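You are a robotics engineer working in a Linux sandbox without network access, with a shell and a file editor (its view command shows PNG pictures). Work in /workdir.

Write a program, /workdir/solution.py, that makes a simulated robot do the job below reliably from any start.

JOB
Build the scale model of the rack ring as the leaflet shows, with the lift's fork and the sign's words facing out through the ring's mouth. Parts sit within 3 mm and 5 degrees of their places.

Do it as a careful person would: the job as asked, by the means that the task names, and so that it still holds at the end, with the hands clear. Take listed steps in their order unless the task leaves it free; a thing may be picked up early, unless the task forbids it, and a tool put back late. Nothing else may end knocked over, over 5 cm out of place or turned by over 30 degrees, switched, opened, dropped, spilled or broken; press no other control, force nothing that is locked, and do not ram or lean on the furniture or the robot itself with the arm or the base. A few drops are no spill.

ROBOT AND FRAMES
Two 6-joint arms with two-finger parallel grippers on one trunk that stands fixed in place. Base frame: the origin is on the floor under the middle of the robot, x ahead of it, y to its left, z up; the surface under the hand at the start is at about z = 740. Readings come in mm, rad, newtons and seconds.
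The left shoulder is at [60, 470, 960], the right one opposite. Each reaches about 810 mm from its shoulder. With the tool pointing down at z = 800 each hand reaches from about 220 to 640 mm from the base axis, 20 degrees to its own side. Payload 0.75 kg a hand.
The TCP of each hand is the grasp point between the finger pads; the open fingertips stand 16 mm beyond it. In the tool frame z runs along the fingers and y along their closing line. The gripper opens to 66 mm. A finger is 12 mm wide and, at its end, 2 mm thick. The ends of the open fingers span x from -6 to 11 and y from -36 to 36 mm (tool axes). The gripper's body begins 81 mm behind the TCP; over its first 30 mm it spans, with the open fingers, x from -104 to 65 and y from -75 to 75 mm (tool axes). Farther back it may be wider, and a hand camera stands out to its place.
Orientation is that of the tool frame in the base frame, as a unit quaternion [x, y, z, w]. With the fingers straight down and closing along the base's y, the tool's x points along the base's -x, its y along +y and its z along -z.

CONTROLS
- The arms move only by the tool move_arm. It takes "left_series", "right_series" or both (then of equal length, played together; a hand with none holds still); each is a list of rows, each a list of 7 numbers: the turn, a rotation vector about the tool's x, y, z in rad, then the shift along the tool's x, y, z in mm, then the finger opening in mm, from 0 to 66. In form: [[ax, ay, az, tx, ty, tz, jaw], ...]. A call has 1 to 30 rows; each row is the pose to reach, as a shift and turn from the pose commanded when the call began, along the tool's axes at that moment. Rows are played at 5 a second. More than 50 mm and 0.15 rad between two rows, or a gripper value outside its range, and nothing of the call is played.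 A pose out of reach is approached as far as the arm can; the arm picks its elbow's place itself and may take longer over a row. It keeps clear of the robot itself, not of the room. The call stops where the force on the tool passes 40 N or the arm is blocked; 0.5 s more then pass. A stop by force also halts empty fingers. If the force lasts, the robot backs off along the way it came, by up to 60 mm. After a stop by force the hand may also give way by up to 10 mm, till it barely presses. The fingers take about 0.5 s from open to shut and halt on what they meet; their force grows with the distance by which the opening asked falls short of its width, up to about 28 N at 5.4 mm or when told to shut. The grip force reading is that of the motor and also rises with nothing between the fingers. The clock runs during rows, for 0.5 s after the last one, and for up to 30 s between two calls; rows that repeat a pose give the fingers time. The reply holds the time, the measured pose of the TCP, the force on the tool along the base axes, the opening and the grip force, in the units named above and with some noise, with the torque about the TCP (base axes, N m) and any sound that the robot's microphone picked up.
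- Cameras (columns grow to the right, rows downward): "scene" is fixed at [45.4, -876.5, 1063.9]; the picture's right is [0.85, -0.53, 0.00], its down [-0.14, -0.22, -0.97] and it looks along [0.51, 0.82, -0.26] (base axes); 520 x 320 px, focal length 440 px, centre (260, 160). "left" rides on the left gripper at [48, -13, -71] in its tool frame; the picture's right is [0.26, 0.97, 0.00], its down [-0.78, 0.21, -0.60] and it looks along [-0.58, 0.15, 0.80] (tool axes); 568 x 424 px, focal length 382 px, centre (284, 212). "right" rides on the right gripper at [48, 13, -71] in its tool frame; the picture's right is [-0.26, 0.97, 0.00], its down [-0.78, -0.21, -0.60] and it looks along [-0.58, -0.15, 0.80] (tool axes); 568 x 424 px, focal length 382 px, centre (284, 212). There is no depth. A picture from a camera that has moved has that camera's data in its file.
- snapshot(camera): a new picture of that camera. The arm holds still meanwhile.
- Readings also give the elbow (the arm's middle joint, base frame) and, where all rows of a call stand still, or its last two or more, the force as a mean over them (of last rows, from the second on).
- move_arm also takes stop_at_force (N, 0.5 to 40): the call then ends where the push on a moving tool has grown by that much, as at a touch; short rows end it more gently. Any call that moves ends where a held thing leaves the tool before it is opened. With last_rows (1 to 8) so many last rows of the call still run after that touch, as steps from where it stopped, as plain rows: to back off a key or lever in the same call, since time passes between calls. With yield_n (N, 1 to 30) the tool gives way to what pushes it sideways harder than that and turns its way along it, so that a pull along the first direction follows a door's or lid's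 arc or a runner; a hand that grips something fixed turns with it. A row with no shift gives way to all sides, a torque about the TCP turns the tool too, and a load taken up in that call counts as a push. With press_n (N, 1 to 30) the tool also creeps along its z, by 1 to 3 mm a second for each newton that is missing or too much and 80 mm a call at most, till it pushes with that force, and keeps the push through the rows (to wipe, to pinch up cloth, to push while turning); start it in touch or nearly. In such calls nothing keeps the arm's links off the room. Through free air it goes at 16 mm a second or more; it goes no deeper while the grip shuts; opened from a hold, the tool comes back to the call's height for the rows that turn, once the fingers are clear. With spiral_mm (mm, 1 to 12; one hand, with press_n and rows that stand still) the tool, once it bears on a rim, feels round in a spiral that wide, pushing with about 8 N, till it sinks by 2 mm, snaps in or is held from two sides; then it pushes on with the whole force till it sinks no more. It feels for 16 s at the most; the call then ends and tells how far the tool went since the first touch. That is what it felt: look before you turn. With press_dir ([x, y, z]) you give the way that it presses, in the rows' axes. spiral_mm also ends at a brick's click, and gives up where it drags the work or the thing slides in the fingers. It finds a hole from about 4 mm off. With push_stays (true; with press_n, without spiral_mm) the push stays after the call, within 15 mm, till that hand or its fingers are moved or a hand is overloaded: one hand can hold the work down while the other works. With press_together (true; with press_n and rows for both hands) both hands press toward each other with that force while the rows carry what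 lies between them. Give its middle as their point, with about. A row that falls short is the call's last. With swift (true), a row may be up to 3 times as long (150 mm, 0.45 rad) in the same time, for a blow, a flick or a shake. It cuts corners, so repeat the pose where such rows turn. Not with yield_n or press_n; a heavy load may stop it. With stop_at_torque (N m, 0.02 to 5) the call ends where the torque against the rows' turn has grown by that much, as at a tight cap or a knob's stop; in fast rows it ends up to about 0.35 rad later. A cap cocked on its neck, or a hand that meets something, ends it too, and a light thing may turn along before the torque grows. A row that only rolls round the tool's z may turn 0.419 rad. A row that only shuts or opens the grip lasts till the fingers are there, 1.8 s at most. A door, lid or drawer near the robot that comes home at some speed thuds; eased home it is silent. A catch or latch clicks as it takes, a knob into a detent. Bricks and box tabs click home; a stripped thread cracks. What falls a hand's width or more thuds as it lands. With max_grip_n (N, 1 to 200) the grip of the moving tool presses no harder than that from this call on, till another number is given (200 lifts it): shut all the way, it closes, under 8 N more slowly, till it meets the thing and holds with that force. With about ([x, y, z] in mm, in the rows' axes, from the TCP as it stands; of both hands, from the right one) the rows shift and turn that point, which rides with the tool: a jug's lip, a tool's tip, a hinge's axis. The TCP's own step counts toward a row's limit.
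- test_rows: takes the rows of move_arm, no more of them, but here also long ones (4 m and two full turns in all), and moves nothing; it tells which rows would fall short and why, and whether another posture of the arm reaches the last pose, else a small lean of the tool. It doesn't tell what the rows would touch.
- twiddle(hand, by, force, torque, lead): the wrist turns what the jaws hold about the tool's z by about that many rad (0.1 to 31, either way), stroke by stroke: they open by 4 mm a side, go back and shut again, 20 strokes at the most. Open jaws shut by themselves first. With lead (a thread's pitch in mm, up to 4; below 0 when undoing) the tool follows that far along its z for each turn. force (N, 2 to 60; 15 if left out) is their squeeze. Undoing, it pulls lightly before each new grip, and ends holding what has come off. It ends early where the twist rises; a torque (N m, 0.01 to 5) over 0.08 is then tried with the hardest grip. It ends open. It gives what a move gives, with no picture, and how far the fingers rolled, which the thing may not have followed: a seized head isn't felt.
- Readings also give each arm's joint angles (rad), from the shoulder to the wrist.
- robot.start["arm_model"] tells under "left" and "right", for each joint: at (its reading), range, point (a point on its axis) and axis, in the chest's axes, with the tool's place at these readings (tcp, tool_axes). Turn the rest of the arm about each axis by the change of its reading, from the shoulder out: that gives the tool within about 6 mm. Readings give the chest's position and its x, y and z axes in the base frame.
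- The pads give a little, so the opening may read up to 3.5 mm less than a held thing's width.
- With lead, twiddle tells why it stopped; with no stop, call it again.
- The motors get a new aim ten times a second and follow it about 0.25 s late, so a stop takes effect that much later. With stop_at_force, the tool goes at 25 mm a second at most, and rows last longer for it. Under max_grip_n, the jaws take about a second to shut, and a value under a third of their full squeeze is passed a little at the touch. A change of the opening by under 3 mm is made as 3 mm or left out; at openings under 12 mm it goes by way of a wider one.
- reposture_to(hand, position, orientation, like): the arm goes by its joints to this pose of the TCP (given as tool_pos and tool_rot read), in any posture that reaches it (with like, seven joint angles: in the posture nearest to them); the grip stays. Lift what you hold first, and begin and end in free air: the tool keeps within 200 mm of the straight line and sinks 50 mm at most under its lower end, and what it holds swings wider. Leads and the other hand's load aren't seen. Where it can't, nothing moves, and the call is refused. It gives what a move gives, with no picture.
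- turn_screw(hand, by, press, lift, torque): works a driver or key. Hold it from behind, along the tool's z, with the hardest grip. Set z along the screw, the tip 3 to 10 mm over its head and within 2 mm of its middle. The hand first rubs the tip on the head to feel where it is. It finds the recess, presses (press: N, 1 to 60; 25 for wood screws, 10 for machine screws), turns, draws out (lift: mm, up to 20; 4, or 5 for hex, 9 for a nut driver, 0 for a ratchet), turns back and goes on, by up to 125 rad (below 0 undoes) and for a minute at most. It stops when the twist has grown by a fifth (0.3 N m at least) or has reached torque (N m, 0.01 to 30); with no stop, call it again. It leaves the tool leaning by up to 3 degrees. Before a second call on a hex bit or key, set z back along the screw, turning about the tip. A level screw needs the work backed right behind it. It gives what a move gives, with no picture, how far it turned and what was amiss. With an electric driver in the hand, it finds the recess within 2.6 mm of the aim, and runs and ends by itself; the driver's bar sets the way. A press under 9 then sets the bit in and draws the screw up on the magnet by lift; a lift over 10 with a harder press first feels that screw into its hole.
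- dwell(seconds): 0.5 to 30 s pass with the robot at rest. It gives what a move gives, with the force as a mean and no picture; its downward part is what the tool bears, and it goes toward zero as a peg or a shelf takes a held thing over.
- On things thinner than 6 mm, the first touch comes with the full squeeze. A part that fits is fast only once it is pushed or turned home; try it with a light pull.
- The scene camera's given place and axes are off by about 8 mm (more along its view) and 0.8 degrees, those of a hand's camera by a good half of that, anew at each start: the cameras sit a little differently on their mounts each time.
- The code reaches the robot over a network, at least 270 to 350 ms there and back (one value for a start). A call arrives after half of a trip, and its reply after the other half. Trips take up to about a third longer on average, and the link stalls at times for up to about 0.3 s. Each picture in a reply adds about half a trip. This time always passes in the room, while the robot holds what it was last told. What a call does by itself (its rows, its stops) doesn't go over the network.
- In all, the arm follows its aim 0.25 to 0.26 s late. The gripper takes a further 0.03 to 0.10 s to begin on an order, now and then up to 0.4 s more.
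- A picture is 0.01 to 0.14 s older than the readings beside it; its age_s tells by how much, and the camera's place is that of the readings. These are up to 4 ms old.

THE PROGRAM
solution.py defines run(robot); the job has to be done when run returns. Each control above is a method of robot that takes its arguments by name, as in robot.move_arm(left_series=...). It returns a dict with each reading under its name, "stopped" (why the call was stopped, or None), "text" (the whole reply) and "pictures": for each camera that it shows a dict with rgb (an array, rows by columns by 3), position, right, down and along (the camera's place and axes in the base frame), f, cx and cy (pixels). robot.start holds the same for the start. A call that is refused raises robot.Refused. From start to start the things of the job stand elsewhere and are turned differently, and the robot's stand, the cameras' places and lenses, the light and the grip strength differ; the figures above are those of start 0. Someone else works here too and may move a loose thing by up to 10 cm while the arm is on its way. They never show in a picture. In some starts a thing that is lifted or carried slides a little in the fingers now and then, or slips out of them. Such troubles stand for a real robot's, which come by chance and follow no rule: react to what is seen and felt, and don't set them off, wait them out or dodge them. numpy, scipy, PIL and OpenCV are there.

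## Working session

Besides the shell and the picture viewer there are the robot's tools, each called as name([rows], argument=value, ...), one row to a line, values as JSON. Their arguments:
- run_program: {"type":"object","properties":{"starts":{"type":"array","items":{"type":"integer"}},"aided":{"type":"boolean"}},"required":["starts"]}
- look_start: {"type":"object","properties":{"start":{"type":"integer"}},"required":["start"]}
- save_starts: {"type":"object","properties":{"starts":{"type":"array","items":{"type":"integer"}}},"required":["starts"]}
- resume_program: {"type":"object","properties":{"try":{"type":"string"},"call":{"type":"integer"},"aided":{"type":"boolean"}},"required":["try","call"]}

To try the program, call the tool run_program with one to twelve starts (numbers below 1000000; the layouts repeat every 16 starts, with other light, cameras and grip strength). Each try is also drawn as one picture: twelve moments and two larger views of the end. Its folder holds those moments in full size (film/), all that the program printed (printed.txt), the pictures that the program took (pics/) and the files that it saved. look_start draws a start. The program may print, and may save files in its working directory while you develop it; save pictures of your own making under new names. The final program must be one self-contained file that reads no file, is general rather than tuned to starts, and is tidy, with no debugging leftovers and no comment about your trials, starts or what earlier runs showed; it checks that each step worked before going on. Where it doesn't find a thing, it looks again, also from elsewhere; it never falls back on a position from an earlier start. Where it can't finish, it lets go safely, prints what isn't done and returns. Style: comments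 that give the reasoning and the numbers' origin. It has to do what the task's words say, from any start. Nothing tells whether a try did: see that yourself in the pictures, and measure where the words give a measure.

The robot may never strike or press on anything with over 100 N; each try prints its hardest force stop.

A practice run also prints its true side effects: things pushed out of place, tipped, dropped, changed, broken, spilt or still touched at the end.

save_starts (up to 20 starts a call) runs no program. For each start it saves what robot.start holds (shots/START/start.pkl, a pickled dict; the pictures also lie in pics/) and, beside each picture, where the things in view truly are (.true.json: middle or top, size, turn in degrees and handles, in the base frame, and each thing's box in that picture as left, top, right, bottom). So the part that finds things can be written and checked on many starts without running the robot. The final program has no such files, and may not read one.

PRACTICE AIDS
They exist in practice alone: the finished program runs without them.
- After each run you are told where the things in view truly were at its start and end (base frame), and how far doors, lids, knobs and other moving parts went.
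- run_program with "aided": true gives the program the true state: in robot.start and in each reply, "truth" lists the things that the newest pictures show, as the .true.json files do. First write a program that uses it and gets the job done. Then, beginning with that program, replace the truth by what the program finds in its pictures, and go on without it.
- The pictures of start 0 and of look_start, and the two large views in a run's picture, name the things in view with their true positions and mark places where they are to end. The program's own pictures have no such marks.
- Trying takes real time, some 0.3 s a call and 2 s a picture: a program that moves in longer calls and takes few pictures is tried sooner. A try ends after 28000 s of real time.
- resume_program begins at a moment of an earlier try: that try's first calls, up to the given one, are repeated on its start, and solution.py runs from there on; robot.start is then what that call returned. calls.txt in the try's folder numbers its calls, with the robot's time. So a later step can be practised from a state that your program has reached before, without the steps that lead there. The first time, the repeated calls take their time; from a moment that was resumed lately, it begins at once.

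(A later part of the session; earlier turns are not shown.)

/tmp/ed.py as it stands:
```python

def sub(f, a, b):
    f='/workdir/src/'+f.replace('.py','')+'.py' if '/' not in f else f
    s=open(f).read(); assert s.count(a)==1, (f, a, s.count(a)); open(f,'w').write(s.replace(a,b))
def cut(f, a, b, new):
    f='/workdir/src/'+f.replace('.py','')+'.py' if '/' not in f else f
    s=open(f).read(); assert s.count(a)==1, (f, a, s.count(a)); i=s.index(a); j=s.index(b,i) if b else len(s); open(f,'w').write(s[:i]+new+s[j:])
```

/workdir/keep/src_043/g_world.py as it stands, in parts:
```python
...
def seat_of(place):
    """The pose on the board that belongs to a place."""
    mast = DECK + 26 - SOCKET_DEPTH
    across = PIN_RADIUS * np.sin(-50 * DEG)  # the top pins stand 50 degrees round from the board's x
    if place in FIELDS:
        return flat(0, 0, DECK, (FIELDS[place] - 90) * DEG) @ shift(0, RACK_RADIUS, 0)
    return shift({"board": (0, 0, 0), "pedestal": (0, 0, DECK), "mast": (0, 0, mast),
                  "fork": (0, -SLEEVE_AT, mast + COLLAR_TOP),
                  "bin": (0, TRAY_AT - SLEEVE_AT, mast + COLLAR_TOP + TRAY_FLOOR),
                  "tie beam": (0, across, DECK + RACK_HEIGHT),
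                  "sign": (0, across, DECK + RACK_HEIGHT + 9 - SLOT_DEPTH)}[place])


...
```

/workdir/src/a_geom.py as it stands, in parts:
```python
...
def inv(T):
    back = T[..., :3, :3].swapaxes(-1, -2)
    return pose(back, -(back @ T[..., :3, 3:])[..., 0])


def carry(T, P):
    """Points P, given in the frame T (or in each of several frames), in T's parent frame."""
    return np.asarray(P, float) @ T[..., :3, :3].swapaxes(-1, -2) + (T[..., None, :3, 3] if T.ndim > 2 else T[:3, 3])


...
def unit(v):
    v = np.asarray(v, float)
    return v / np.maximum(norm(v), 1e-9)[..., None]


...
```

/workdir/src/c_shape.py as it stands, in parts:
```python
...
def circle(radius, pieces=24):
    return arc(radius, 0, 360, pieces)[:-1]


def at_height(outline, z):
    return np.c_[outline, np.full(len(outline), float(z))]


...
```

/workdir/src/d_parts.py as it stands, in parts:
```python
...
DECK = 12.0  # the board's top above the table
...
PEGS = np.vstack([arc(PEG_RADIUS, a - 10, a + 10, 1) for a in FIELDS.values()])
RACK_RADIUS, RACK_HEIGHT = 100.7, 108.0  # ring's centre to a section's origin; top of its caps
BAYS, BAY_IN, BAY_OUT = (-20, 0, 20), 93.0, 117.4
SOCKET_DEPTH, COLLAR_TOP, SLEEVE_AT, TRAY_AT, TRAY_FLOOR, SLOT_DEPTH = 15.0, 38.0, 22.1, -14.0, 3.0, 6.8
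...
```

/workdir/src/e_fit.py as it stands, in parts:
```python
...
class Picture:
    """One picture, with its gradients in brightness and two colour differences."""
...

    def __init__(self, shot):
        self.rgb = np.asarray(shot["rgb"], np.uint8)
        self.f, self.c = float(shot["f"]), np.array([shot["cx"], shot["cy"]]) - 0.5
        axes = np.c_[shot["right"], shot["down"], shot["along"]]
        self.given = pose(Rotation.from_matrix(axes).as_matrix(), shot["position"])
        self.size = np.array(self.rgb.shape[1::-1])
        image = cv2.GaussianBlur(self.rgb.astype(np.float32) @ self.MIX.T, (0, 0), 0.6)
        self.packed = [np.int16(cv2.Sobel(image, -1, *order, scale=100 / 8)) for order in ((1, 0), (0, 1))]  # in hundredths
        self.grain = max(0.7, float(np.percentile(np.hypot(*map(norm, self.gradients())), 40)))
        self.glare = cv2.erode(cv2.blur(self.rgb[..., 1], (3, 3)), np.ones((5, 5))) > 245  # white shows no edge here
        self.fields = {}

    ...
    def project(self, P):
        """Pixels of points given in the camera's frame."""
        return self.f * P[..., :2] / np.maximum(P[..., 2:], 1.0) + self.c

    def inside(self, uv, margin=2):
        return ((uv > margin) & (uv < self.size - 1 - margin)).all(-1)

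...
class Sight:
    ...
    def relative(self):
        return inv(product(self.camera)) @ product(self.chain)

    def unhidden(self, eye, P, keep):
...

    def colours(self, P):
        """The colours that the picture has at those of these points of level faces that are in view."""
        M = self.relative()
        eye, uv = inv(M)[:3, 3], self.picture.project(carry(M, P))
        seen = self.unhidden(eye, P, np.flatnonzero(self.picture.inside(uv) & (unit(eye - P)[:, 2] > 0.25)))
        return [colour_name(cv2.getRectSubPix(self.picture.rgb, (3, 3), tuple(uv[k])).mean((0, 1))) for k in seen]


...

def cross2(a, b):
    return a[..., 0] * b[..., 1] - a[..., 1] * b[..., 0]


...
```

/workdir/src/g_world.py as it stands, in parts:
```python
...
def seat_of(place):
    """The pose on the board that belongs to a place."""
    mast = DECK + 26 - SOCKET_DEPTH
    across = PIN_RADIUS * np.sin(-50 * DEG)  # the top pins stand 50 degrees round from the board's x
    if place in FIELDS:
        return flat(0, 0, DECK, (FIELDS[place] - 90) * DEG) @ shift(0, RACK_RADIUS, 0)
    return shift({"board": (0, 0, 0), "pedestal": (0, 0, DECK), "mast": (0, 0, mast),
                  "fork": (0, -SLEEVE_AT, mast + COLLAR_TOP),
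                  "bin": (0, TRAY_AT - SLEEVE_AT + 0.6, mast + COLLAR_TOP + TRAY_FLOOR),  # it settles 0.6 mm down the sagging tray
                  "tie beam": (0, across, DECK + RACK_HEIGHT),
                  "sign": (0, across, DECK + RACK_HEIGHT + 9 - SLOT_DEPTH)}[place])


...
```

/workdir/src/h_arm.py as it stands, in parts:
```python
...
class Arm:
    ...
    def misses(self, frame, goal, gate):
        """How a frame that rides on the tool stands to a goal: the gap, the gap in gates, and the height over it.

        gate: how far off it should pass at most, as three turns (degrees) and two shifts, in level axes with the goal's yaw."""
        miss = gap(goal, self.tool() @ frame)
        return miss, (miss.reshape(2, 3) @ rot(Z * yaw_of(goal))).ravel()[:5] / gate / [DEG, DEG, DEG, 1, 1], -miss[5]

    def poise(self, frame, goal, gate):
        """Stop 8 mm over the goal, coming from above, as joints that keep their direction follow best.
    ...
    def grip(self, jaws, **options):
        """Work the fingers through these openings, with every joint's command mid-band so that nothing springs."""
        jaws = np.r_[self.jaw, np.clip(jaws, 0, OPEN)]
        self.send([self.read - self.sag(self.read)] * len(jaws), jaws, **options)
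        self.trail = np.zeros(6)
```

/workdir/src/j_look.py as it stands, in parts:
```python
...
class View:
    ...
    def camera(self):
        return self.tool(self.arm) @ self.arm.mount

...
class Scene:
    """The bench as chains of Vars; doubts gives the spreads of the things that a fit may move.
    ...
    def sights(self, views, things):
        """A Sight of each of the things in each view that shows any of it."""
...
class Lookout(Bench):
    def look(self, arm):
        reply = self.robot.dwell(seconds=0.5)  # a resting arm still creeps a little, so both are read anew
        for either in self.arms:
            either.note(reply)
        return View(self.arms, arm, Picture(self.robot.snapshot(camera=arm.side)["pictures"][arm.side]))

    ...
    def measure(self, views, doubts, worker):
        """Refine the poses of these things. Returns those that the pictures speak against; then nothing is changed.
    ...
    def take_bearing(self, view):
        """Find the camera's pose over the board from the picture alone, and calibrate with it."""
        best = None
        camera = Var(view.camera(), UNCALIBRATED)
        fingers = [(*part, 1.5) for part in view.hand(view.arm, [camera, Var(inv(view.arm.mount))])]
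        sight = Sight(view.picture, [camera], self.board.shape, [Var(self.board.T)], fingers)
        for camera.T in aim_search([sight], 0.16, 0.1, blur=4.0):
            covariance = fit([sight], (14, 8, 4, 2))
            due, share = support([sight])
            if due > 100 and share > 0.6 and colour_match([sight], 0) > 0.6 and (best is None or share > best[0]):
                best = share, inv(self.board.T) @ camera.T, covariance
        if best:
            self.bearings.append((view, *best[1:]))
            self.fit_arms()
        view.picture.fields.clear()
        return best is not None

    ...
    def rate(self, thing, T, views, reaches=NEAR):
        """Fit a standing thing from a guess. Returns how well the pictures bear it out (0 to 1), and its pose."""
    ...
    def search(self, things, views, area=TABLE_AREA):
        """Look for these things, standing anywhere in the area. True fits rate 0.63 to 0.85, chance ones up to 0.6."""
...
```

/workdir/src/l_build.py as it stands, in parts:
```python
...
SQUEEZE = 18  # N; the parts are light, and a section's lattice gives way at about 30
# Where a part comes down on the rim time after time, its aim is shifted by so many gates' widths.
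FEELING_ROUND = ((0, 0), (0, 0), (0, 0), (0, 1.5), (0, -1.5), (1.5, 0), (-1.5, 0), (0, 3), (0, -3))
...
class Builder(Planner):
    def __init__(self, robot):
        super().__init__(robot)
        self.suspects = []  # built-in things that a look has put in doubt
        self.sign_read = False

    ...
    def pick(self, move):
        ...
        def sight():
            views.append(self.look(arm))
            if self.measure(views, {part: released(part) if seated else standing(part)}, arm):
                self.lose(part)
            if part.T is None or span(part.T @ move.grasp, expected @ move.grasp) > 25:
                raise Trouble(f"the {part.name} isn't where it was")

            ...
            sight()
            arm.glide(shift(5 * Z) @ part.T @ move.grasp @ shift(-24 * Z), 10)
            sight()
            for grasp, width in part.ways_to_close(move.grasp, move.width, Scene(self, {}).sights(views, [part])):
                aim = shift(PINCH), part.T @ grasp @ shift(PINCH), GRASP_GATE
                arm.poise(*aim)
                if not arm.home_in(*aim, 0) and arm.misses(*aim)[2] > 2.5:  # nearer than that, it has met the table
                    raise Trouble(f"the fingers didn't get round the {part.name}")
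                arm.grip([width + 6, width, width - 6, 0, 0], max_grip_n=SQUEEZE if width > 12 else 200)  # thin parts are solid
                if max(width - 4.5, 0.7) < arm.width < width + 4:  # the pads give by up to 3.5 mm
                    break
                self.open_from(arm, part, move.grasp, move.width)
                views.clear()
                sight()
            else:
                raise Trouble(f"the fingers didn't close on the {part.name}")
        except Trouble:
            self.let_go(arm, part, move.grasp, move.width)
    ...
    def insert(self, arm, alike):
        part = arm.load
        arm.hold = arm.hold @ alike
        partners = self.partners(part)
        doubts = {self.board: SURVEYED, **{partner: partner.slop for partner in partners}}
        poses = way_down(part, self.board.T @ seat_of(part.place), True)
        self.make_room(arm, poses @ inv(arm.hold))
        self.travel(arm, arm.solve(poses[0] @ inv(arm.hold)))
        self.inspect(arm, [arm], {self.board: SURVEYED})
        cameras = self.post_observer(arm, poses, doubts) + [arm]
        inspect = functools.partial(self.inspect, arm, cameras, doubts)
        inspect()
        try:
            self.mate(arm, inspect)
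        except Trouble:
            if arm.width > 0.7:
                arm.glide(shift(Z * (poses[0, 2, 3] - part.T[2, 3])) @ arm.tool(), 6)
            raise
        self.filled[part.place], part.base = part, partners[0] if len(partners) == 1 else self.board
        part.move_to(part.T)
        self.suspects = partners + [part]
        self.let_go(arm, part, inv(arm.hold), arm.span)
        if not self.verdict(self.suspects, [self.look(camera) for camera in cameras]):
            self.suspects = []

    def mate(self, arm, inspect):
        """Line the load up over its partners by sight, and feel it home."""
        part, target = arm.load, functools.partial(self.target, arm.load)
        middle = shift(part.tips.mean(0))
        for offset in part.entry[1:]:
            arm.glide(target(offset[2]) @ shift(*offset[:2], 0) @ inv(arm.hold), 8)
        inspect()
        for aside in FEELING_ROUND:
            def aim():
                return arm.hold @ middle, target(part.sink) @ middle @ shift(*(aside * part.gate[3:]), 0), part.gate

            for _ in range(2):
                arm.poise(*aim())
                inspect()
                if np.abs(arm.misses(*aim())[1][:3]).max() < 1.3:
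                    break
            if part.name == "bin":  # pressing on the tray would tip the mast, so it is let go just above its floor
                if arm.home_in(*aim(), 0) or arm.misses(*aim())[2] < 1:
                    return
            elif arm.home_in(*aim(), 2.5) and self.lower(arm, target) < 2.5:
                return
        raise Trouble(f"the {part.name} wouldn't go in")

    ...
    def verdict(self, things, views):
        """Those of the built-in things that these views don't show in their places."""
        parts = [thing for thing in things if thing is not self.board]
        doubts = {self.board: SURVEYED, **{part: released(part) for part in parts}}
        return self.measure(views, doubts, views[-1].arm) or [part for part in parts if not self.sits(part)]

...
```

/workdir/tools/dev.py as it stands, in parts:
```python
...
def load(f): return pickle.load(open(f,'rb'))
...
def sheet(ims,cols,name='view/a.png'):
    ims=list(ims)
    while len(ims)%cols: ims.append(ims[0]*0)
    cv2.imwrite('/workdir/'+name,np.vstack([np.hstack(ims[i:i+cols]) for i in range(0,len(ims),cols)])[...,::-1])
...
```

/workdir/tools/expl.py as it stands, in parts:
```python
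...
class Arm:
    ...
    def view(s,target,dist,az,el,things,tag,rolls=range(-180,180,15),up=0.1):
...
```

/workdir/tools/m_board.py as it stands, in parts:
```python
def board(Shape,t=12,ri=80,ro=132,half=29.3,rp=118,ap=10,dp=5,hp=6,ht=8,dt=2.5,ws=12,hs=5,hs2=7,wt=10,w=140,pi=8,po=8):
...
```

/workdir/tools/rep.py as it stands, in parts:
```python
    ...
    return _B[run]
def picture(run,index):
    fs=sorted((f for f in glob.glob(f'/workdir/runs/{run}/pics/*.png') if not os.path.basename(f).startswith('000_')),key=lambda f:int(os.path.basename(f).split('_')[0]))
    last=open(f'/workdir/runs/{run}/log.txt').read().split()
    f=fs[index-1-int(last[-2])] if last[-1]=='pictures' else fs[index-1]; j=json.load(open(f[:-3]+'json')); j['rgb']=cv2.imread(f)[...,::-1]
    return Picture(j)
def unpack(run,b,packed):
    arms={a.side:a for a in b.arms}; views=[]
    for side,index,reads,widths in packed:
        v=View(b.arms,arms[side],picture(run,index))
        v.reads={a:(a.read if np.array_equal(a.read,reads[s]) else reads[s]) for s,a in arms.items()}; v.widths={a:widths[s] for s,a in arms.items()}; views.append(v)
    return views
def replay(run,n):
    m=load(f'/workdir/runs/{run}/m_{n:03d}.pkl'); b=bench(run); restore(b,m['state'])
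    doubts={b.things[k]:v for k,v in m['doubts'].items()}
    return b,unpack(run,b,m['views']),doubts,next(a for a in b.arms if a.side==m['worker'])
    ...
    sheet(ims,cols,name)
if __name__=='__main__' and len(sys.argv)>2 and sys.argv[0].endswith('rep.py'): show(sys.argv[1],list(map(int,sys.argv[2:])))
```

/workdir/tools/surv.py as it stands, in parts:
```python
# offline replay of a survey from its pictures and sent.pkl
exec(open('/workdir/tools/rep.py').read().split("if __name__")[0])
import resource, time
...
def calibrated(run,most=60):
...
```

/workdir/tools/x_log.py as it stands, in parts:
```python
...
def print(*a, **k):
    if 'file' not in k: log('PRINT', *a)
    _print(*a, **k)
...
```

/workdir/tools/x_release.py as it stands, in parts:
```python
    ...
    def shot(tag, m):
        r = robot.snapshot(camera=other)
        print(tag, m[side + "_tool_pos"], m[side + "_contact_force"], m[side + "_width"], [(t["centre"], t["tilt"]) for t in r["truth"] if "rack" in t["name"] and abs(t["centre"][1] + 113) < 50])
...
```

```bash
cd /workdir; export OMP_NUM_THREADS=1 OPENBLAS_NUM_THREADS=1; grep -E "^\[(8[5-9][0-9]|9[4-9][0-9]|10[0-9][0-9]) " runs/071_start90/log.txt | grep -E "SITS (bin|fork)|PRINT|PICK|SET DOWN|INSERT|home_in|ADVANCE" | cut -c1-150; echo; grep -B8 "out of reach" runs/071_start89/log.txt | grep -v creep | cut -c1-170 | head -12; echo; for r in runs/0{43,56,57,69,70,71}_start*; do echo ${r:5:3}/${r##*start} $(grep "SITS bin" $r/log.txt | sed -E 's/.*SITS bin (.)[a-z]* \[ */\1 /; s/\]//' | awk '{printf "%s(%.0f,%.1f,%.1f) ",$1,$2,$5,$7}' | cut -c1-150); done | cut -c1-120 | awk 'length>8'
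cat > /tmp/t107.py <<'E'
import pickle,numpy as np,cv2,collections
d={**pickle.load(open('/tmp/col0.pkl','rb')),**pickle.load(open('/tmp/col1.pkl','rb'))}
def hs(c):
    h=cv2.cvtColor(np.float32([c]),cv2.COLOR_RGB2HSV)[0]; return h[:,0],h[:,1]
spread=[];W={}
for run,r in d.items():
    for side in('left','right'):
        c=np.array([c/c.mean() for s,c in r['deck'] if s==side])
        if len(c): W[run,side]=np.median(c,0); spread.append(np.abs(c-W[run,side]).max())
w=np.array(list(W.values())); print('deck median',np.median(w,0).round(3),'min',w.min(0).round(2),'max',w.max(0).round(2),'spread',np.percentile(spread,[50,90,100]).round(3))
base=np.median(w,0)
for mode in('raw','deck','deck/base'):
    S=collections.defaultdict(list)
    for run,r in d.items():
        for side,name,colour,c in r['patch']:
            if len(c)>3 and (run,side) in W:
                c=np.array(c)/{'raw':1,'deck':W[run,side],'deck/base':W[run,side]/base}[mode]
                h,s=hs(c); S[name.split()[-1] if name!='board' else name,colour].append((np.median((h+60)%360-60),np.median(s)))
    print(mode)
    for k,v in S.items():
        v=np.array(v); print('  ',k,len(v),'hue',np.percentile(v[:,0],[0,2,50,98,100]).round(),'sat',np.percentile(v[:,1],[0,2,10,50,90,98,100]).round(2))
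E
python /tmp/t107.py
```

```text
[855 1607s] SITS fork True [ 5.92  0.53 -0.18 -0.62 -0.52 -1.4 ]
[855 1607s] SITS bin False [11.94 -0.12  0.24 -0.77 -0.4  -0.08]
[862 1627s] SITS fork True [ 5.81  0.06 -0.24 -0.55 -0.66 -1.41]
[862 1627s] SITS bin False [12.29  0.41  1.12 -0.92 -0.37 -0.22]
[868 1650s] SITS fork True [ 4.58 -0.3  -0.12 -0.43 -0.79 -0.96]
[868 1650s] SITS bin False [13.81  0.79  0.62 -1.22  0.34 -0.45]
[868 1650s] PRINT The bin isn't in its place.
[889 1717s] ======== ADVANCE bin
[889 1717s] PICK bin right cost 93.7 lean 17 at [474.58 -50.77 803.4 ] spot [ 540. -380.  740.]
[945 1825s] ======== ADVANCE bin
[945 1825s] PICK bin right cost 63.6 lean 14 at [ 498.53 -380.54  740.  ] spot None
[957 1847s]   home_in depth 0 True creeps 3 off [ 0.12 -0.03  0.08 -0.61  0.07 -0.17]
[961 1852s] SET DOWN bin [ 480. -260.  740.]
[970 1869s] ======== ADVANCE bin
[970 1869s] PICK bin right cost 63.4 lean 16 at [ 480.11 -260.36  740.  ] spot None
[982 1891s]   home_in depth 0 True creeps 3 off [ 0.23  0.08 -0.18 -0.14 -0.91 -0.71]
[986 1897s] INSERT bin bin
[1024 1982s]   home_in depth 0 True creeps 16 off [ 0.01  0.62  0.58  0.07 -0.41 -0.26]
[1030 1988s] SITS fork True [ 4.54  0.37  0.13 -0.69 -0.59 -1.06]
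[1030 1988s] SITS bin True [ 1.43 -0.71  1.36  0.48 -2.7  -3.55]
[1038 2008s] SITS fork True [ 4.46  0.56  0.2  -0.68 -0.94 -0.82]
[1038 2008s] SITS bin True [ 5.86  0.77 -0.75  0.32 -2.43 -3.  ]
[1053 2040s] PRINT The model is built.

[581 1028s]   glide miss [ 0.17 -0.04  0.17 -0.51  1.03 -0.97]
[583 1030s] m69  plain ra 175/0.63 [ 0.06  0.98  1.36 -2.46  0.23 -2.88]
[583 1030s] INSERT plain rack section 2 left
[585 1048s]   travel left to [498.3   96.46 894.8 ] miss [ 0.08  0.32  0.24 -1.47  1.86 -3.  ] width 29.6
[587 1049s] m70  board 115/0.84 [-0.01 -0.18  0.12  0.32 -0.1   0.28] | plain ra 181/0.63 [ 0.01 -0.04  0.23 -0.18 -0.17 -0.64]
[588 1067s]   travel right to [ 410.69 -129.92  973.59] miss [-0.17  0.12 -0.05 -1.1   0.63 -4.2 ] width 66.0
[594 1072s] m71  board 314/0.84 108/0.85 [-0.04  0.13 -0.04 -0.11  0.02 -0.1 ] | plain ra 102/0.69 198/0.86 [ 5.28 -3.49 -0.04  6.38  9.74  1.  ]
[595 1091s]   glide miss [-0.16 -0.14  0.24  0.34  0.9  -0.02]
[595 1091s] PRINT Trouble: the pose is out of reach.

043/48 T(6,-0.7,-3.4) T(5,-0.5,-3.1)
043/49 T(4,-2.0,-2.6) T(4,-0.6,-2.3)
043/50 T(5,-0.2,-3.6) T(4,0.8,-2.6)
043/51 T(0,-0.1,-3.2) T(5,0.2,-2.9)
043/52 T(1,-1.1,-3.3) T(4,-1.9,-3.0)
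043/53 T(6,1.1,-3.4) T(5,1.0,-2.8)
043/54 T(5,-1.0,-3.4) T(5,-1.6,-3.0)
043/55 T(5,2.0,-3.2) T(5,1.0,-3.0)
056/56 T(6,-0.1,-3.2) T(5,-0.0,-3.2)
056/57 T(5,0.8,-3.6) T(5,0.8,-2.8)
056/58 T(5,-0.9,-3.3) T(4,-1.6,-3.2)
056/59 T(4,1.0,-3.1) T(6,0.7,-3.1)
056/60 T(5,0.2,-3.6) T(5,-0.1,-3.0)
056/61 T(5,0.3,-2.7) T(5,0.2,-3.1)
056/62 F(-6,0.6,-5.1) T(5,1.1,-3.6) T(6,0.9,-3.0)
056/63 T(0,-0.4,-3.4) T(5,-0.8,-3.2)
057/64 T(1,-1.7,-3.3) T(5,-1.5,-3.3)
057/65 T(2,-0.9,-2.6) T(5,-1.0,-2.9)
057/66 T(4,0.4,-2.8)
057/67 T(6,0.1,-4.1) F(5,-0.6,-3.9) T(5,0.1,-3.1)
057/68 T(3,-0.2,-3.2) T(5,-0.6,-3.4)
057/69 T(2,0.7,-3.1) T(4,1.6,-3.5)
057/70 T(2,0.2,-3.0) T(5,0.0,-2.9)
057/71 T(4,0.5,-3.1) T(5,-0.1,-3.0)
069/72 F(14,-0.3,-0.5) F(15,-0.6,-0.6) F(16,-0.5,-0.7) F(15,-0.5,-0.7) T(4,-0.1,-3.8) T(5,-0.7,-2.8)
069/73 T(5,0.0,-3.4) T(4,-0.2,-3.2)
069/74 T(5,-0.2,-3.3) T(5,-1.0,-3.1)
069/75 T(5,0.3,-3.2) T(5,-0.2,-3.2)
069/76 T(4,-0.1,-3.3) T(5,-0.4,-3.5)
069/77 T(5,-1.0,-2.6) T(5,-0.4,-3.0)
069/78 T(3,0.0,-2.4) T(5,-1.2,-4.1)
069/79 F(0,-1.7,-3.5) T(5,-1.5,-3.5) F(6,-3.0,-3.7) T(5,-1.6,-3.1)
070/80 T(0,-1.3,-3.4) T(3,-1.6,-3.4)
070/81 T(4,-0.5,-3.6) T(5,-0.7,-3.3)
070/82 T(5,-1.1,-3.2)
070/83 T(0,-1.3,-3.1) T(5,-1.4,-3.4)
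070/84 T(1,0.5,-3.2) T(5,-0.2,-3.2)
070/85 T(6,1.5,-3.9) T(5,1.8,-3.5)
070/86 T(5,0.6,-2.2) T(5,0.6,-3.0)
070/87 T(2,-4.6,-2.8) F(5,-3.7,-4.4) T(5,-2.4,-3.4)
071/103 T(6,1.6,-3.5) T(5,1.4,-3.2)
071/89 F(10,-1.6,-0.2) F(15,-0.9,-0.6) F(15,-1.0,-0.5) F(15,-1.3,-0.5) T(5,1.1,-3.3) T(5,0.3,-3.0)
071/90 T(2,-1.1,-2.7) F(12,-0.8,-0.1) F(12,-0.9,-0.2) F(14,-1.2,-0.5) T(1,0.5,-3.5) T(6,0.3,-3.0)
071/92 T(3,-1.0,-3.5) T(5,-0.8,-3.4)
071/94 T(5,-0.1,-3.3) T(5,-0.4,-2.8)
071/96 T(3,-1.1,-3.1) T(5,-1.0,-3.2)
071/98 T(5,1.6,-3.0) T(5,1.2,-2.8)
deck median [0.976 1.007 1.019] min [0.9  0.99 0.95] max [1.05 1.03 1.08] spread [0.006 0.011 0.038]
raw
   ('board', 'green') 319 hue [118. 119. 127. 134. 139.] sat [0.35 0.4  0.44 0.49 0.53 0.55 0.56]
   ('board', 'red') 406 hue [1. 1. 4. 6. 8.] sat [0.41 0.52 0.56 0.63 0.68 0.7  0.74]
   ('bin', 'blue') 147 hue [220. 220. 223. 227. 232.] sat [0.24 0.38 0.45 0.67 0.83 0.87 0.93]
   ('1', 'grey') 42 hue [  4.   5. 199. 244. 279.] sat [0.01 0.01 0.02 0.04 0.1  0.11 0.11]
   ('section', 'red') 87 hue [ -5.  -1.   2.  10. 210.] sat [0.04 0.18 0.39 0.47 0.51 0.55 0.6 ]
   ('2', 'grey') 38 hue [-23. -20.  64. 282. 283.] sat [0.01 0.01 0.02 0.03 0.06 0.09 0.1 ]
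   ('section', 'green') 67 hue [ 33.  96. 125. 133. 214.] sat [0.01 0.08 0.27 0.32 0.37 0.44 0.46]
   ('3', 'grey') 43 hue [-26. -24. 196. 279. 284.] sat [0.01 0.01 0.02 0.04 0.07 0.12 0.26]
deck
   ('board', 'green') 319 hue [122. 123. 124. 125. 126.] sat [0.33 0.38 0.43 0.48 0.51 0.53 0.54]
   ('board', 'red') 406 hue [3. 3. 4. 5. 8.] sat [0.4  0.53 0.58 0.64 0.69 0.71 0.74]
   ('bin', 'blue') 147 hue [219. 220. 223. 228. 229.] sat [0.3  0.37 0.43 0.68 0.83 0.87 0.92]
   ('1', 'grey') 42 hue [-2.  0. 17. 27. 30.] sat [0.02 0.03 0.03 0.04 0.06 0.07 0.07]
   ('section', 'red') 87 hue [ 2.  2.  3.  5. 28.] sat [0.06 0.21 0.45 0.48 0.53 0.56 0.61]
   ('2', 'grey') 38 hue [11. 11. 19. 26. 27.] sat [0.03 0.03 0.03 0.04 0.05 0.05 0.06]
   ('section', 'green') 67 hue [ 18.  44. 120. 123. 123.] sat [0.05 0.11 0.24 0.3  0.35 0.41 0.43]
   ('3', 'grey') 43 hue [  6.   8.  17.  56. 223.] sat [0.02 0.03 0.03 0.04 0.06 0.1  0.3 ]
deck/base
   ('board', 'green') 319 hue [125. 126. 127. 129. 130.] sat [0.35 0.4  0.45 0.49 0.52 0.54 0.56]
   ('board', 'red') 406 hue [3. 3. 4. 5. 7.] sat [0.37 0.51 0.56 0.63 0.68 0.7  0.73]
   ('bin', 'blue') 147 hue [219. 220. 223. 226. 227.] sat [0.33 0.39 0.45 0.69 0.84 0.87 0.92]
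   ('1', 'grey') 42 hue [ 19.  24. 183. 241. 243.] sat [0.   0.   0.01 0.01 0.02 0.03 0.03]
   ('section', 'red') 87 hue [-2.  1.  3.  4. 57.] sat [0.02 0.17 0.43 0.46 0.51 0.54 0.59]
   ('2', 'grey') 38 hue [-21.  11. 135. 221. 232.] sat [0.   0.   0.   0.01 0.01 0.02 0.02]
   ('section', 'green') 67 hue [ 22.  95. 125. 127. 127.] sat [0.01 0.07 0.26 0.32 0.37 0.43 0.44]
   ('3', 'grey') 43 hue [ 22.  28. 187. 234. 235.] sat [0.   0.   0.   0.01 0.02 0.06 0.27]
```

```bash
cd /workdir; export OMP_NUM_THREADS=1 OPENBLAS_NUM_THREADS=1; grep -E "^\[(31[5-9]|32[0-9]|33[0-6]) " runs/071_start89/log.txt | cut -c1-150 | sed -E 's/ +/ /g'; echo; grep -E "^\[(359|36[0-9]|37[0-3]) " runs/071_start90/log.txt | cut -c1-150| sed -E 's/ +/ /g'; cat > /tmp/t108.py <<'E'
exec(open('/workdir/tools/rep.py').read().split("if __name__")[0])
ims=[]
for run,ns in (('071_start89',(31,32)),('071_start90',(33,34))):
    for n in ns:
        b,views,doubts,w=replay(run,n); b.measure(views,doubts,w)
        for s in Scene(b,{}).sights(views,[b.things['bin']]):
            uv=s.picture.project(carry(s.relative(),b.things['bin'].shape.centre))
            size=90 if s.view.arm is not w else 260
            im=cv2.resize(cv2.getRectSubPix(s.picture.rgb,(size,size),tuple(map(float,uv))),(400,400),interpolation=cv2.INTER_CUBIC)
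            cv2.putText(im,f'{run[-2:]} m{n}',(5,18),0,0.6,(255,255,0),2); ims.append(im)
sheet(ims,4)
E
python /tmp/t108.py
```

```text
[315 577s] creep [-0.6 -1.2 0. ] -> [-1.05 -0.86 -1.19] F [4.1, 6.8, -2.1] [ 0.5 0.27 0.36 -0.51 -0.03 11.09]
[316 578s] creep [-0.92 -0.44 -5.72] -> [-0.67 -0.85 -3.36] F [4.3, 5.8, -2.0] [ 0.56 0.5 0.33 0.26 -0.66 7.72]
[317 579s] creep [ 5.24 -3.44 -3. ] -> [ 0.94 -0.58 -2.15] F [2.9, 5.5, -1.9] [0.63 0.74 0.5 0.73 0.32 5.57]
[318 580s] creep [-4.8 4.36 -5.4 ] -> [0.29 0.4 0.35] F [-0.7, -2.1, 0.7] [0.88 0.88 0.22 0.28 0.71 5.93]
[319 581s] creep [ 3.2 -3.48 -0.76] -> [-0.13 1.74 0.26] F [1.0, 2.2, 0.2] [ 1.01 1.27 0.36 -1.63 0.61 6.19]
[320 582s] creep [-2.28 0.32 0.44] -> [-0.78 -1.61 -2.26] F [2.1, 3.6, 0.3] [ 0.92 1.04 0.41 0.09 -0.19 3.93]
[321 583s] creep [ 1.16 0.92 -5.4 ] -> [ 0.53 0.78 -0.26] F [-1.4, -1.6, 0.5] [ 1.17 1.29 0.49 -0.8 0.43 3.67]
[322 584s] creep [-1.24 -1.32 1.52] -> [-0.09 0.06 -0.06] F [0.5, 0.5, 1.0] [ 1.16 1.28 0.5 -0.85 0.34 3.61]
[323 585s] creep [-0.88 -0.16 -0.28] -> [-0.29 -0.33 -0.39] F [2.4, 3.5, 1.9] [ 1.14 1.27 0.37 -0.51 0.05 3.22]
[324 586s] creep [-1.36 -0.44 -6. ] -> [-0.93 0.8 -1.46] F [1.5, 3.1, 4.8] [ 1.53 1.42 0.45 -1.36 -0.73 1.77]
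[325 588s] creep [ 6. -2.84 4.64] -> [ 0.26 -0.01 0.3 ] F [0.8, 5.2, 2.1] [ 1.45 1.33 0.98 -1.33 -0.5 2.07]
[326 589s] creep [1.36 0. 1.04] -> [ 0.11 -0.57 0.18] F [-0.1, 3.8, 2.0] [ 1.27 1.26 1.08 -0.74 -0.46 2.25]
[327 590s] creep [-1.76 1.48 0.76] -> [ 0.2 -0.51 0.16] F [-0.1, 3.1, 1.8] [ 1.25 1.18 0.99 -0.2 -0.26 2.4 ]
[328 591s] creep [-3.92 -1.64 -5.56] -> [-0.34 -0.5 -0.61] F [2.0, 4.7, 4.7] [ 1.53 1.58 0.82 0.14 -0.48 1.81]
[329 592s] creep [ 4.96 -3.6 -2.84] -> [-0.26 0.09 -0.38] F [0.4, 4.6, 5.7] [ 1.65 1.85 1.06 -0.06 -0.7 1.43]
[330 593s] creep [-3.48 2.12 -3.32] -> [ 0.15 0.18 -0.74] F [-0.2, 3.6, 7.5] [ 1.79 2.02 1.08 -0.32 -0.49 0.69]
[331 594s] creep [ 4.04 -3. -1.2 ] -> [ 0.13 0.16 -0.14] F [-2.0, 2.1, 7.9] [ 1.81 2.09 1.23 -0.5 -0.36 0.55]
[332 595s] creep [-3.64 3.32 -3.32] -> [ 0.19 0.21 -0.01] F [-2.4, -1.1, 8.5] [ 1.87 2.22 1.11 -0.77 -0.15 0.54]
[333 596s] creep [1.6 1.24 1.8 ] -> [-0.01 -0.12 0.08] F [-4.3, -4.1, 6.7] [ 1.91 2.13 1.13 -0.62 -0.13 0.62]
[334 597s] creep [ 0.4 -0.12 -1.2 ] -> [ 0.03 0.22 -0.68] F [-5.0, -4.9, 7.3] [ 1.82 2.13 1.06 -0.84 -0.14 -0.06]
[334 597s] home_in depth 0 True creeps 20 off [ 1.82 2.13 1.06 -0.84 -0.14 -0.06]
[335 599s] grip [16. 22. 31. 31.] width 31.2 force 0.0 moved [-0.07 -0.05 0.27 -0.8 -0.47 -2.03]
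[336 601s] glide miss [-0.09 0.14 0.03 -0.76 -2.04 -0.93]

[359 719s] creep [1.48 2.28 3. ] -> [-0.65 -1.11 -1.66] F [-4.2, -6.3, 0.5] [-0.55 -0.04 -0.3 -0.27 -0.8 7.38]
[360 720s] creep [ 5.24 -3.6 -1.36] -> [ 2.44 -1.28 -0.73] F [-3.9, -5.9, 0.2] [-0.59 -0.11 -0.01 0.98 1.63 6.64]
[361 722s] creep [-5.56 4.2 -1.36] -> [-1.13 0.95 -2.18] F [-3.6, -6.5, 0.4] [-0.68 -0.07 -0.18 0.05 0.46 4.45]
[362 723s] creep [ 0.28 -4.48 -4.64] -> [ 0.45 1.26 -1.18] F [2.0, 3.6, 4.6] [-0.14 0.28 0.15 -1.39 1.1 3.36]
[363 724s] creep [-3.6 1.8 3.6] -> [-1.64 0.35 -0.62] F [4.0, 4.5, 2.6] [-0.18 0.2 0.21 -1.72 -0.56 2.73]
[364 725s] creep [ 6.44 -3. 3. ] -> [-0.42 -0.59 -0.14] F [-1.1, 1.6, 1.8] [-0.43 -0.1 0.55 -1.07 -1.07 2.55]
[365 726s] creep [ 1.2 -0.76 0.2 ] -> [ 0.48 -0.63 0.4 ] F [-2.3, -1.8, 1.3] [-0.53 -0.2 0.54 -0.41 -0.63 2.93]
[366 727s] creep [ 0.6 -0.44 0. ] -> [ 0.42 -0.33 0.18] F [0.2, 2.1, 0.7] [-0.52 -0.19 0.48 -0.07 -0.2 3.11]
[367 728s] creep [-1.8 -4.2 -7.2] -> [ 0.28 -0.05 -0.48] F [2.2, 5.2, 4.9] [-0.11 0.3 0.88 -0.27 0.23 2.69]
[368 729s] creep [-0.72 -1.08 -6.48] -> [ 0.26 0.33 -1.08] F [0.6, 3.9, 7.2] [ 0.22 0.71 0.95 -0.76 0.61 1.67]
[369 730s] creep [-2.2 1.16 2.28] -> [-0.79 -0.24 -0.49] F [-0.5, 2.1, 4.8] [ 0.15 0.68 0.88 -0.5 -0.21 1.17]
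[370 731s] creep [-0.16 -0.44 -4.04] -> [-0.17 -0.07 -0.67] F [0.7, 3.4, 6.7] [ 0.28 0.77 0.77 -0.44 -0.33 0.52]
[371 732s] creep [ 1.2 2.56 -1.8 ] -> [-0.29 -0.28 -1.22] F [-4.2, -5.5, 7.9] [ 0.22 0.73 0.71 -0.14 -0.64 -0.7 ]
[371 732s] home_in depth 0 True creeps 13 off [ 0.22 0.73 0.71 -0.14 -0.64 -0.7 ]
[372 734s] grip [16. 22. 31. 31.] width 31.1 force 0.0 moved [ 0.32 -0.13 0.12 0.58 1.52 0.9 ]
[373 736s] glide miss [-0.14 0.15 0.04 0.35 1.22 -2.26]
```

View /workdir/view/a.png

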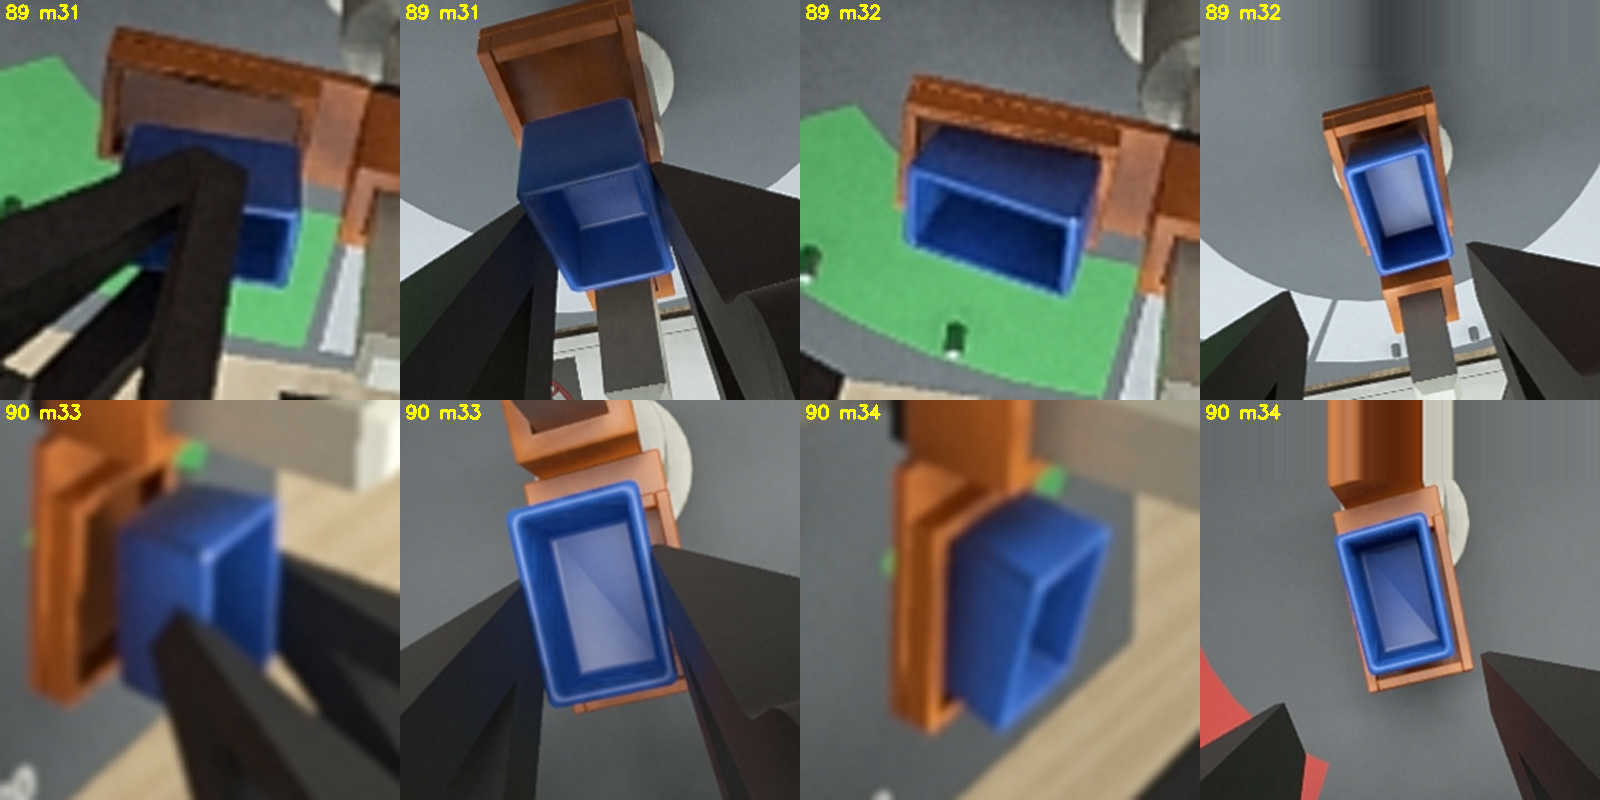

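```bash
cd /workdir; export OMP_NUM_THREADS=1 OPENBLAS_NUM_THREADS=1; for r in runs/0{43,56,57,69,70,71}_start*; do echo -n "${r##*start}:$(awk '/INSERT bin/{c=1} /ADVANCE/{c=0} c' $r/log.txt | grep home_in | awk '{printf "%s%s ",substr($6,1,1),$8}') "; done; echo; sed -n '/^class View/,/^class Scene/p' src/j_look.py | head -60; sed -n '/^class Sight/,/def measure/p' src/e_fit.py | head -40; grep -n "Picture(" src/*.py
```

```text
48:T6  49:T4  50:T5  51:T5  52:T3  53:T4  54:T5  55:T9  56:F10 T6  57:T7  58:T13  59:T9  60:T8  61:T6  62:T9  63:T7  64:T5  65:F17 F11 F16 T5  66:F13 T7  67:T4  68:T7  69:T6  70:F7 T4  71:F14 T8  72:T12 F13 T9  73:T4  74:F8 T7  75:F13 T7  76:T10  77:T8  78:T4  79:T5  80:T8  81:T15  82:T5  83:T4  84:T6  85:T7  86:T4  87:F12 T6  103:T5  89:T20 T4  90:T13 T16  92:T8  93: 94:T5  96:T10  98:T9  
class View:
    """A hand camera's picture, with how both arms stood when it was taken."""

    def __init__(self, arms, arm, picture):
        self.arm, self.picture = arm, picture
        self.reads, self.widths = {a: a.read for a in arms}, {a: a.width for a in arms}

    def tool(self, arm):
        return arm.tool(self.reads[arm])

    def camera(self):
        return self.tool(self.arm) @ self.arm.mount

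    def hand(self, arm, chain):
        """The shapes of a hand that can show in the picture, its tool being placed by this chain."""
        fingers = [(shape, chain + [Var(shift(Y * sign * self.widths[arm] / 2))]) for sign, shape in FINGERS.items()]
        return fingers if arm is self.arm else fingers + [(PALMS[arm.side], chain)]

    def past_fingers(self):
        """The pixels that the camera's own fingers leave free."""
        free = np.ones(self.picture.size[::-1], np.uint8)
        for shape, chain in self.hand(self.arm, [Var(inv(self.arm.mount))]):
            for solid in shape.solids[:2]:
                corners = self.picture.project(carry(product(chain), solid.corners))
                cv2.fillConvexPoly(free, cv2.convexHull(corners.astype(np.int32)), 0)
        return cv2.erode(free, np.ones((7, 7))) > 0

    def shows(self, P, cameras, steepness, distance=1000):
        """Which points such a picture shows from each camera pose, seen at least so steeply from above."""
        rays, uv = P - cameras[..., None, :3, 3], self.picture.project(carry(inv(cameras), P))
        u, v = np.moveaxis(uv.clip(0, self.picture.size - 1).astype(int), -1, 0)
        near = norm(rays) < np.minimum(distance, -rays[..., 2] / np.sin(steepness))
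        return self.picture.inside(uv) & self.past_fingers()[v, u] & near


class Scene:
class Sight:
    """One shape in one picture. Camera and shape are each placed by a chain of Vars."""

    def __init__(self, picture, camera, shape, chain, blockers=()):
        self.picture, self.camera, self.shape, self.chain = picture, camera, shape, chain
        self.blockers = blockers  # blockers: (shape, chain, mm to grow it by)

    def relative(self):
        return inv(product(self.camera)) @ product(self.chain)

    def unhidden(self, eye, P, keep):
        keep = keep[~self.shape.hides(eye, P[keep], -self.shape.plump)]
        here = product(self.chain)
        for other, chain, grow in self.blockers:
            if len(keep):
                to_other = inv(product(chain)) @ here
                keep = keep[~other.hides(carry(to_other, eye), carry(to_other, P[keep]), grow)]
        return keep

    def choose(self, margin=2):
        """Pick the edge points that can be seen, and weigh them by the length of edge they stand for."""
        shape, picture, M = self.shape, self.picture, self.relative()
        eye, P = inv(M)[:3, 3], carry(M, shape.P)
        facing = np.einsum("nkd,nd->nk", shape.faces, eye - shape.P)
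        keep = np.flatnonzero((P[:, 2] > 15) & picture.inside(picture.project(P), margin) & (facing.prod(1) <= 0))
        keep = self.unhidden(eye, shape.P, keep)
        uv = picture.project(P[keep])
        along = picture.project(carry(M, shape.P[keep] + 0.1 * shape.step[keep])) - uv
        length, along = 10 * norm(along), unit(along)
        weight = shape.weight[keep] * np.minimum(length / 4, 1)
        if len(keep) > 1:  # two edges within 2.5 px blur into one that lies at neither
            i, j = cKDTree(uv).query_pairs(4.0, output_type="ndarray").T
            apart = np.abs(cross2(along[i], uv[j] - uv[i]))
            close = (np.abs(cross2(along[i], along[j])) < 0.25) & (apart > 0.35) & (apart < 2.5)
            close &= shape.edge[keep[i]] != shape.edge[keep[j]]
            weight[np.unique(np.r_[i[close], j[close]])] *= 0.25
        self.keep, self.uv, self.weight = keep, uv, weight
        self.normal = along[:, ::-1] * [1, -1]

    def measure(self, reach):
src/h_arm.py:52:        self.lens = Picture(robot.start["pictures"][side])  # stands in for pictures yet to be taken
src/j_look.py:130:        return View(self.arms, arm, Picture(self.robot.snapshot(camera=arm.side)["pictures"][arm.side]))
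```

```bash
cd /workdir; export OMP_NUM_THREADS=1 OPENBLAS_NUM_THREADS=1; python - <<'E'
exec(open('/tmp/ed.py').read())
sub('e_fit','''    def __init__(self, shot):
        self.rgb = np.asarray(shot["rgb"], np.uint8)
''','''    def __init__(self, shot, greys):
        self.rgb = np.asarray(shot["rgb"], np.uint8)
        self.greys = greys  # its camera's growing list of what neutral grey looks like
''')
cut('e_fit','    def colours(self, P):','def cross2(a, b):','''    def pixels(self, P):
        """What the picture has at those of these points of level faces that are in view."""
        M = self.relative()
        eye, uv = inv(M)[:3, 3], self.picture.project(carry(M, P))
        seen = self.unhidden(eye, P, np.flatnonzero(self.picture.inside(uv) & (unit(eye - P)[:, 2] > 0.25)))
        return [cv2.getRectSubPix(self.picture.rgb, (3, 3), tuple(uv[k])).mean((0, 1)) for k in seen]

    def colours(self, P):
        """The same by name, rid of the camera's colour cast."""
        cast = np.median(unit(np.array(self.picture.greys)), 0)
        return [colour_name(rgb / cast) for rgb in self.pixels(P)]


def colour_name(rgb):
    """Told mostly by hue, as glare washes colours out; light off the wood gives grey a saturation of up to 0.1."""
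    hue, saturation, _ = cv2.cvtColor(np.float32([[rgb]]), cv2.COLOR_RGB2HSV)[0, 0]
    return "grey" if saturation < 0.15 else ("red", "wood", "green", "blue", "red")[np.searchsorted((18, 85, 180, 300), hue)]


''')
sub('h_arm','''        self.lens = Picture(robot.start["pictures"][side])  # stands''','''        self.greys = [np.ones(3)]
        self.lens = Picture(robot.start["pictures"][side], self.greys)  # stands''')
sub('j_look','''["pictures"][arm.side]))''','''["pictures"][arm.side], arm.greys))''')
sub('j_look','''                best = share, inv(self.board.T) @ camera.T, covariance
        if best:
            self.bearings.append((view, *best[1:]))
''','''                best = share, inv(self.board.T) @ camera.T, covariance, sight.pixels(BARE_DECK)
        if best:
            self.bearings.append((view, *best[1:3]))
            view.arm.greys += best[3]
''')
sub('d_parts','''RACK_RADIUS, RACK_HEIGHT =''','''BARE_DECK = at_height(circle(55, 12), DECK)  # inside the fields the board is a neutral grey
RACK_RADIUS, RACK_HEIGHT =''')
sub('g_world','''(0, TRAY_AT - SLEEVE_AT + 0.6, mast + COLLAR_TOP + TRAY_FLOOR),  # it settles 0.6 mm down the sagging tray''','''(0, TRAY_AT - SLEEVE_AT, mast + COLLAR_TOP + TRAY_FLOOR),''')
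sub('l_build','''                arm.grip([width + 6, width, width - 6, 0, 0], max_grip_n=SQUEEZE if width > 12 else 200)  # thin parts are solid
''','''                arm.grip([width + 6, width, width - 6, 0, 0], max_grip_n=200 if part.name in HELD_HARD else SQUEEZE)
''')
sub('l_build','''# Where a part comes down on the rim''','''HELD_HARD = ("mast", "sign", "bin")  # sturdy parts that would swivel unfelt between softer fingers
# Where a part comes down on the rim''')
sub('l_build','''        if not self.verdict(self.suspects, [self.look(camera) for camera in cameras]):
''','''        # The bin's tilt shows poorly, and the ring will shut it in, so it stays in doubt till seen from more sides.
        if part.name != "bin" and not self.verdict(self.suspects, [self.look(camera) for camera in cameras]):
''')
sub('l_build','''                if np.abs(arm.misses(*aim())[1][:3]).max() < 1.3:
                    break
''','''                if np.abs(arm.misses(*aim())[1][:3]).max() < 1.3:
                    break
            else:
                arm.poise(*aim())
''')
E
sed -i 's/def picture(run,index):/def picture(run,index,greys=None):/; s/return Picture(j)/return Picture(j,greys or [np.ones(3)])/; s/picture(run,index))/picture(run,index,getattr(arms[side],"greys",None)))/' tools/rep.py
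sed -i 's/v=View(b.arms,arms\[os.path.basename(f).split(._.)\[1\]\[:-4\]\],Picture(j))/a=arms[os.path.basename(f).split("_")[1][:-4]]; v=View(b.arms,a,Picture(j,a.greys))/' tools/surv.py; grep -n "Picture" tools/*.py | cut -c1-150; sed -n 14,20p src/d_parts.py >/dev/null
cat > /tmp/t109.py <<'E'
exec(open('/workdir/tools/surv.py').read())
run=sys.argv[1]
b,views,it=calibrated(run)
print([np.median(unit(np.array(a.greys)),0)*3**.5 for a in b.arms],[len(a.greys) for a in b.arms])
views+=list(itertools.islice(it,12))
b.peek=lambda *a,**k: []
b.things['leaflet'].T=None
b.search([t for t in b.things.values() if t.T is None and t.name not in('mast','sign','leaflet')],views)
for t in b.things.values():
    if t.T is not None:
        T=t.T; s,_=b.rate(t,T,views); t.T=T; print(t.name,carry(T,t.shape.centre).round(0),round(s,2))
    else: print(t.name,None)
E
python /tmp/t109.py 071_start93 & python /tmp/t109.py 070_start80 > /tmp/o.txt; wait; cat /tmp/o.txt
```

```text
tools/calfit.py:4:    d=load(f); p=Picture(d); t=[t for t in d['truth'] if t['name']=='model board']
tools/chk_hand.py:10:    d=load(f); p=Picture(d); own=[load(g) for g in sorted(glob.glob('runs/005_start6/v_l03[246]*.pkl'))][len(ims)]
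tools/chk_hand.py:19:    p=Picture(d); im=(255*(p.rgb/255.)**0.55).astype(np.uint8); uv=grid(range(0,568,4),range(0,424,4)); P=carry(ML,np.c_[(uv-p.c)
tools/fit_board.py:7:    d=load(c['f']); p=Picture(d)
tools/fit_finger.py:13:    d=load(glob.glob(f'runs/006_start6/v_l*_jaw{j}.pkl')[0]); p=Picture(d)
tools/fit_rack.py:26:    p=Picture(d); ts=[t for t in d['truth'] if 'rack' in t['name']]
tools/fit_small.py:14:        s=acquire(Picture(d),b(Shape),[Var(T)],spread=(2*DEG,5),turn_by=7*DEG,blur=2.0); S.append(s); print(f[-24:],np.round(s.q
tools/rep.py:16:    return Picture(j,greys or [np.ones(3)])
tools/surv.py:11:        a=arms[os.path.basename(f).split("_")[1][:-4]]; v=View(b.arms,a,Picture(j,a.greys))
tools/x_survey.py:10:        v=View(b.arms,arm,Picture(shot))
[array([1.1 , 0.97, 0.92]), array([0.97, 1.  , 1.03])] [85, 85]
board [450. -17. 751.] 0.87
leaflet None
holder [ 532. -233.  750.] 0.72
pedestal [ 443. -293.  752.] 0.8
mast None
fork [ 359. -209.  749.] 0.68
bin [260. -97. 748.] 0.73
red-footed rack section [432. 436. 799.] 0.82
green-footed rack section [ 637. -383.  800.] 0.81
plain rack section 1 [553. 226. 794.] 0.76
plain rack section 2 [412. 268. 794.] 0.79
plain rack section 3 [298. 358. 794.] 0.8
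tie beam [ 371. -422.  745.] 0.84
sign None
[array([0.96, 1.01, 1.03]), array([1.03, 0.99, 0.98])] [85, 85]
board [453. -18. 751.] 0.87
leaflet None
holder [ 533. -232.  750.] 0.68
pedestal [ 502. -446.  751.] 0.8
mast None
fork [ 654. -239.  748.] 0.68
bin [ 369. -390.  748.] 0.7
red-footed rack section [359. 465. 799.] 0.82
green-footed rack section [ 606. -387.  799.] 0.78
plain rack section 1 [542. 400. 793.] 0.79
plain rack section 2 [357. 259. 794.] 0.8
plain rack section 3 [506. 231. 794.] 0.79
tie beam [ 349. -277.  744.] 0.86
sign None
```

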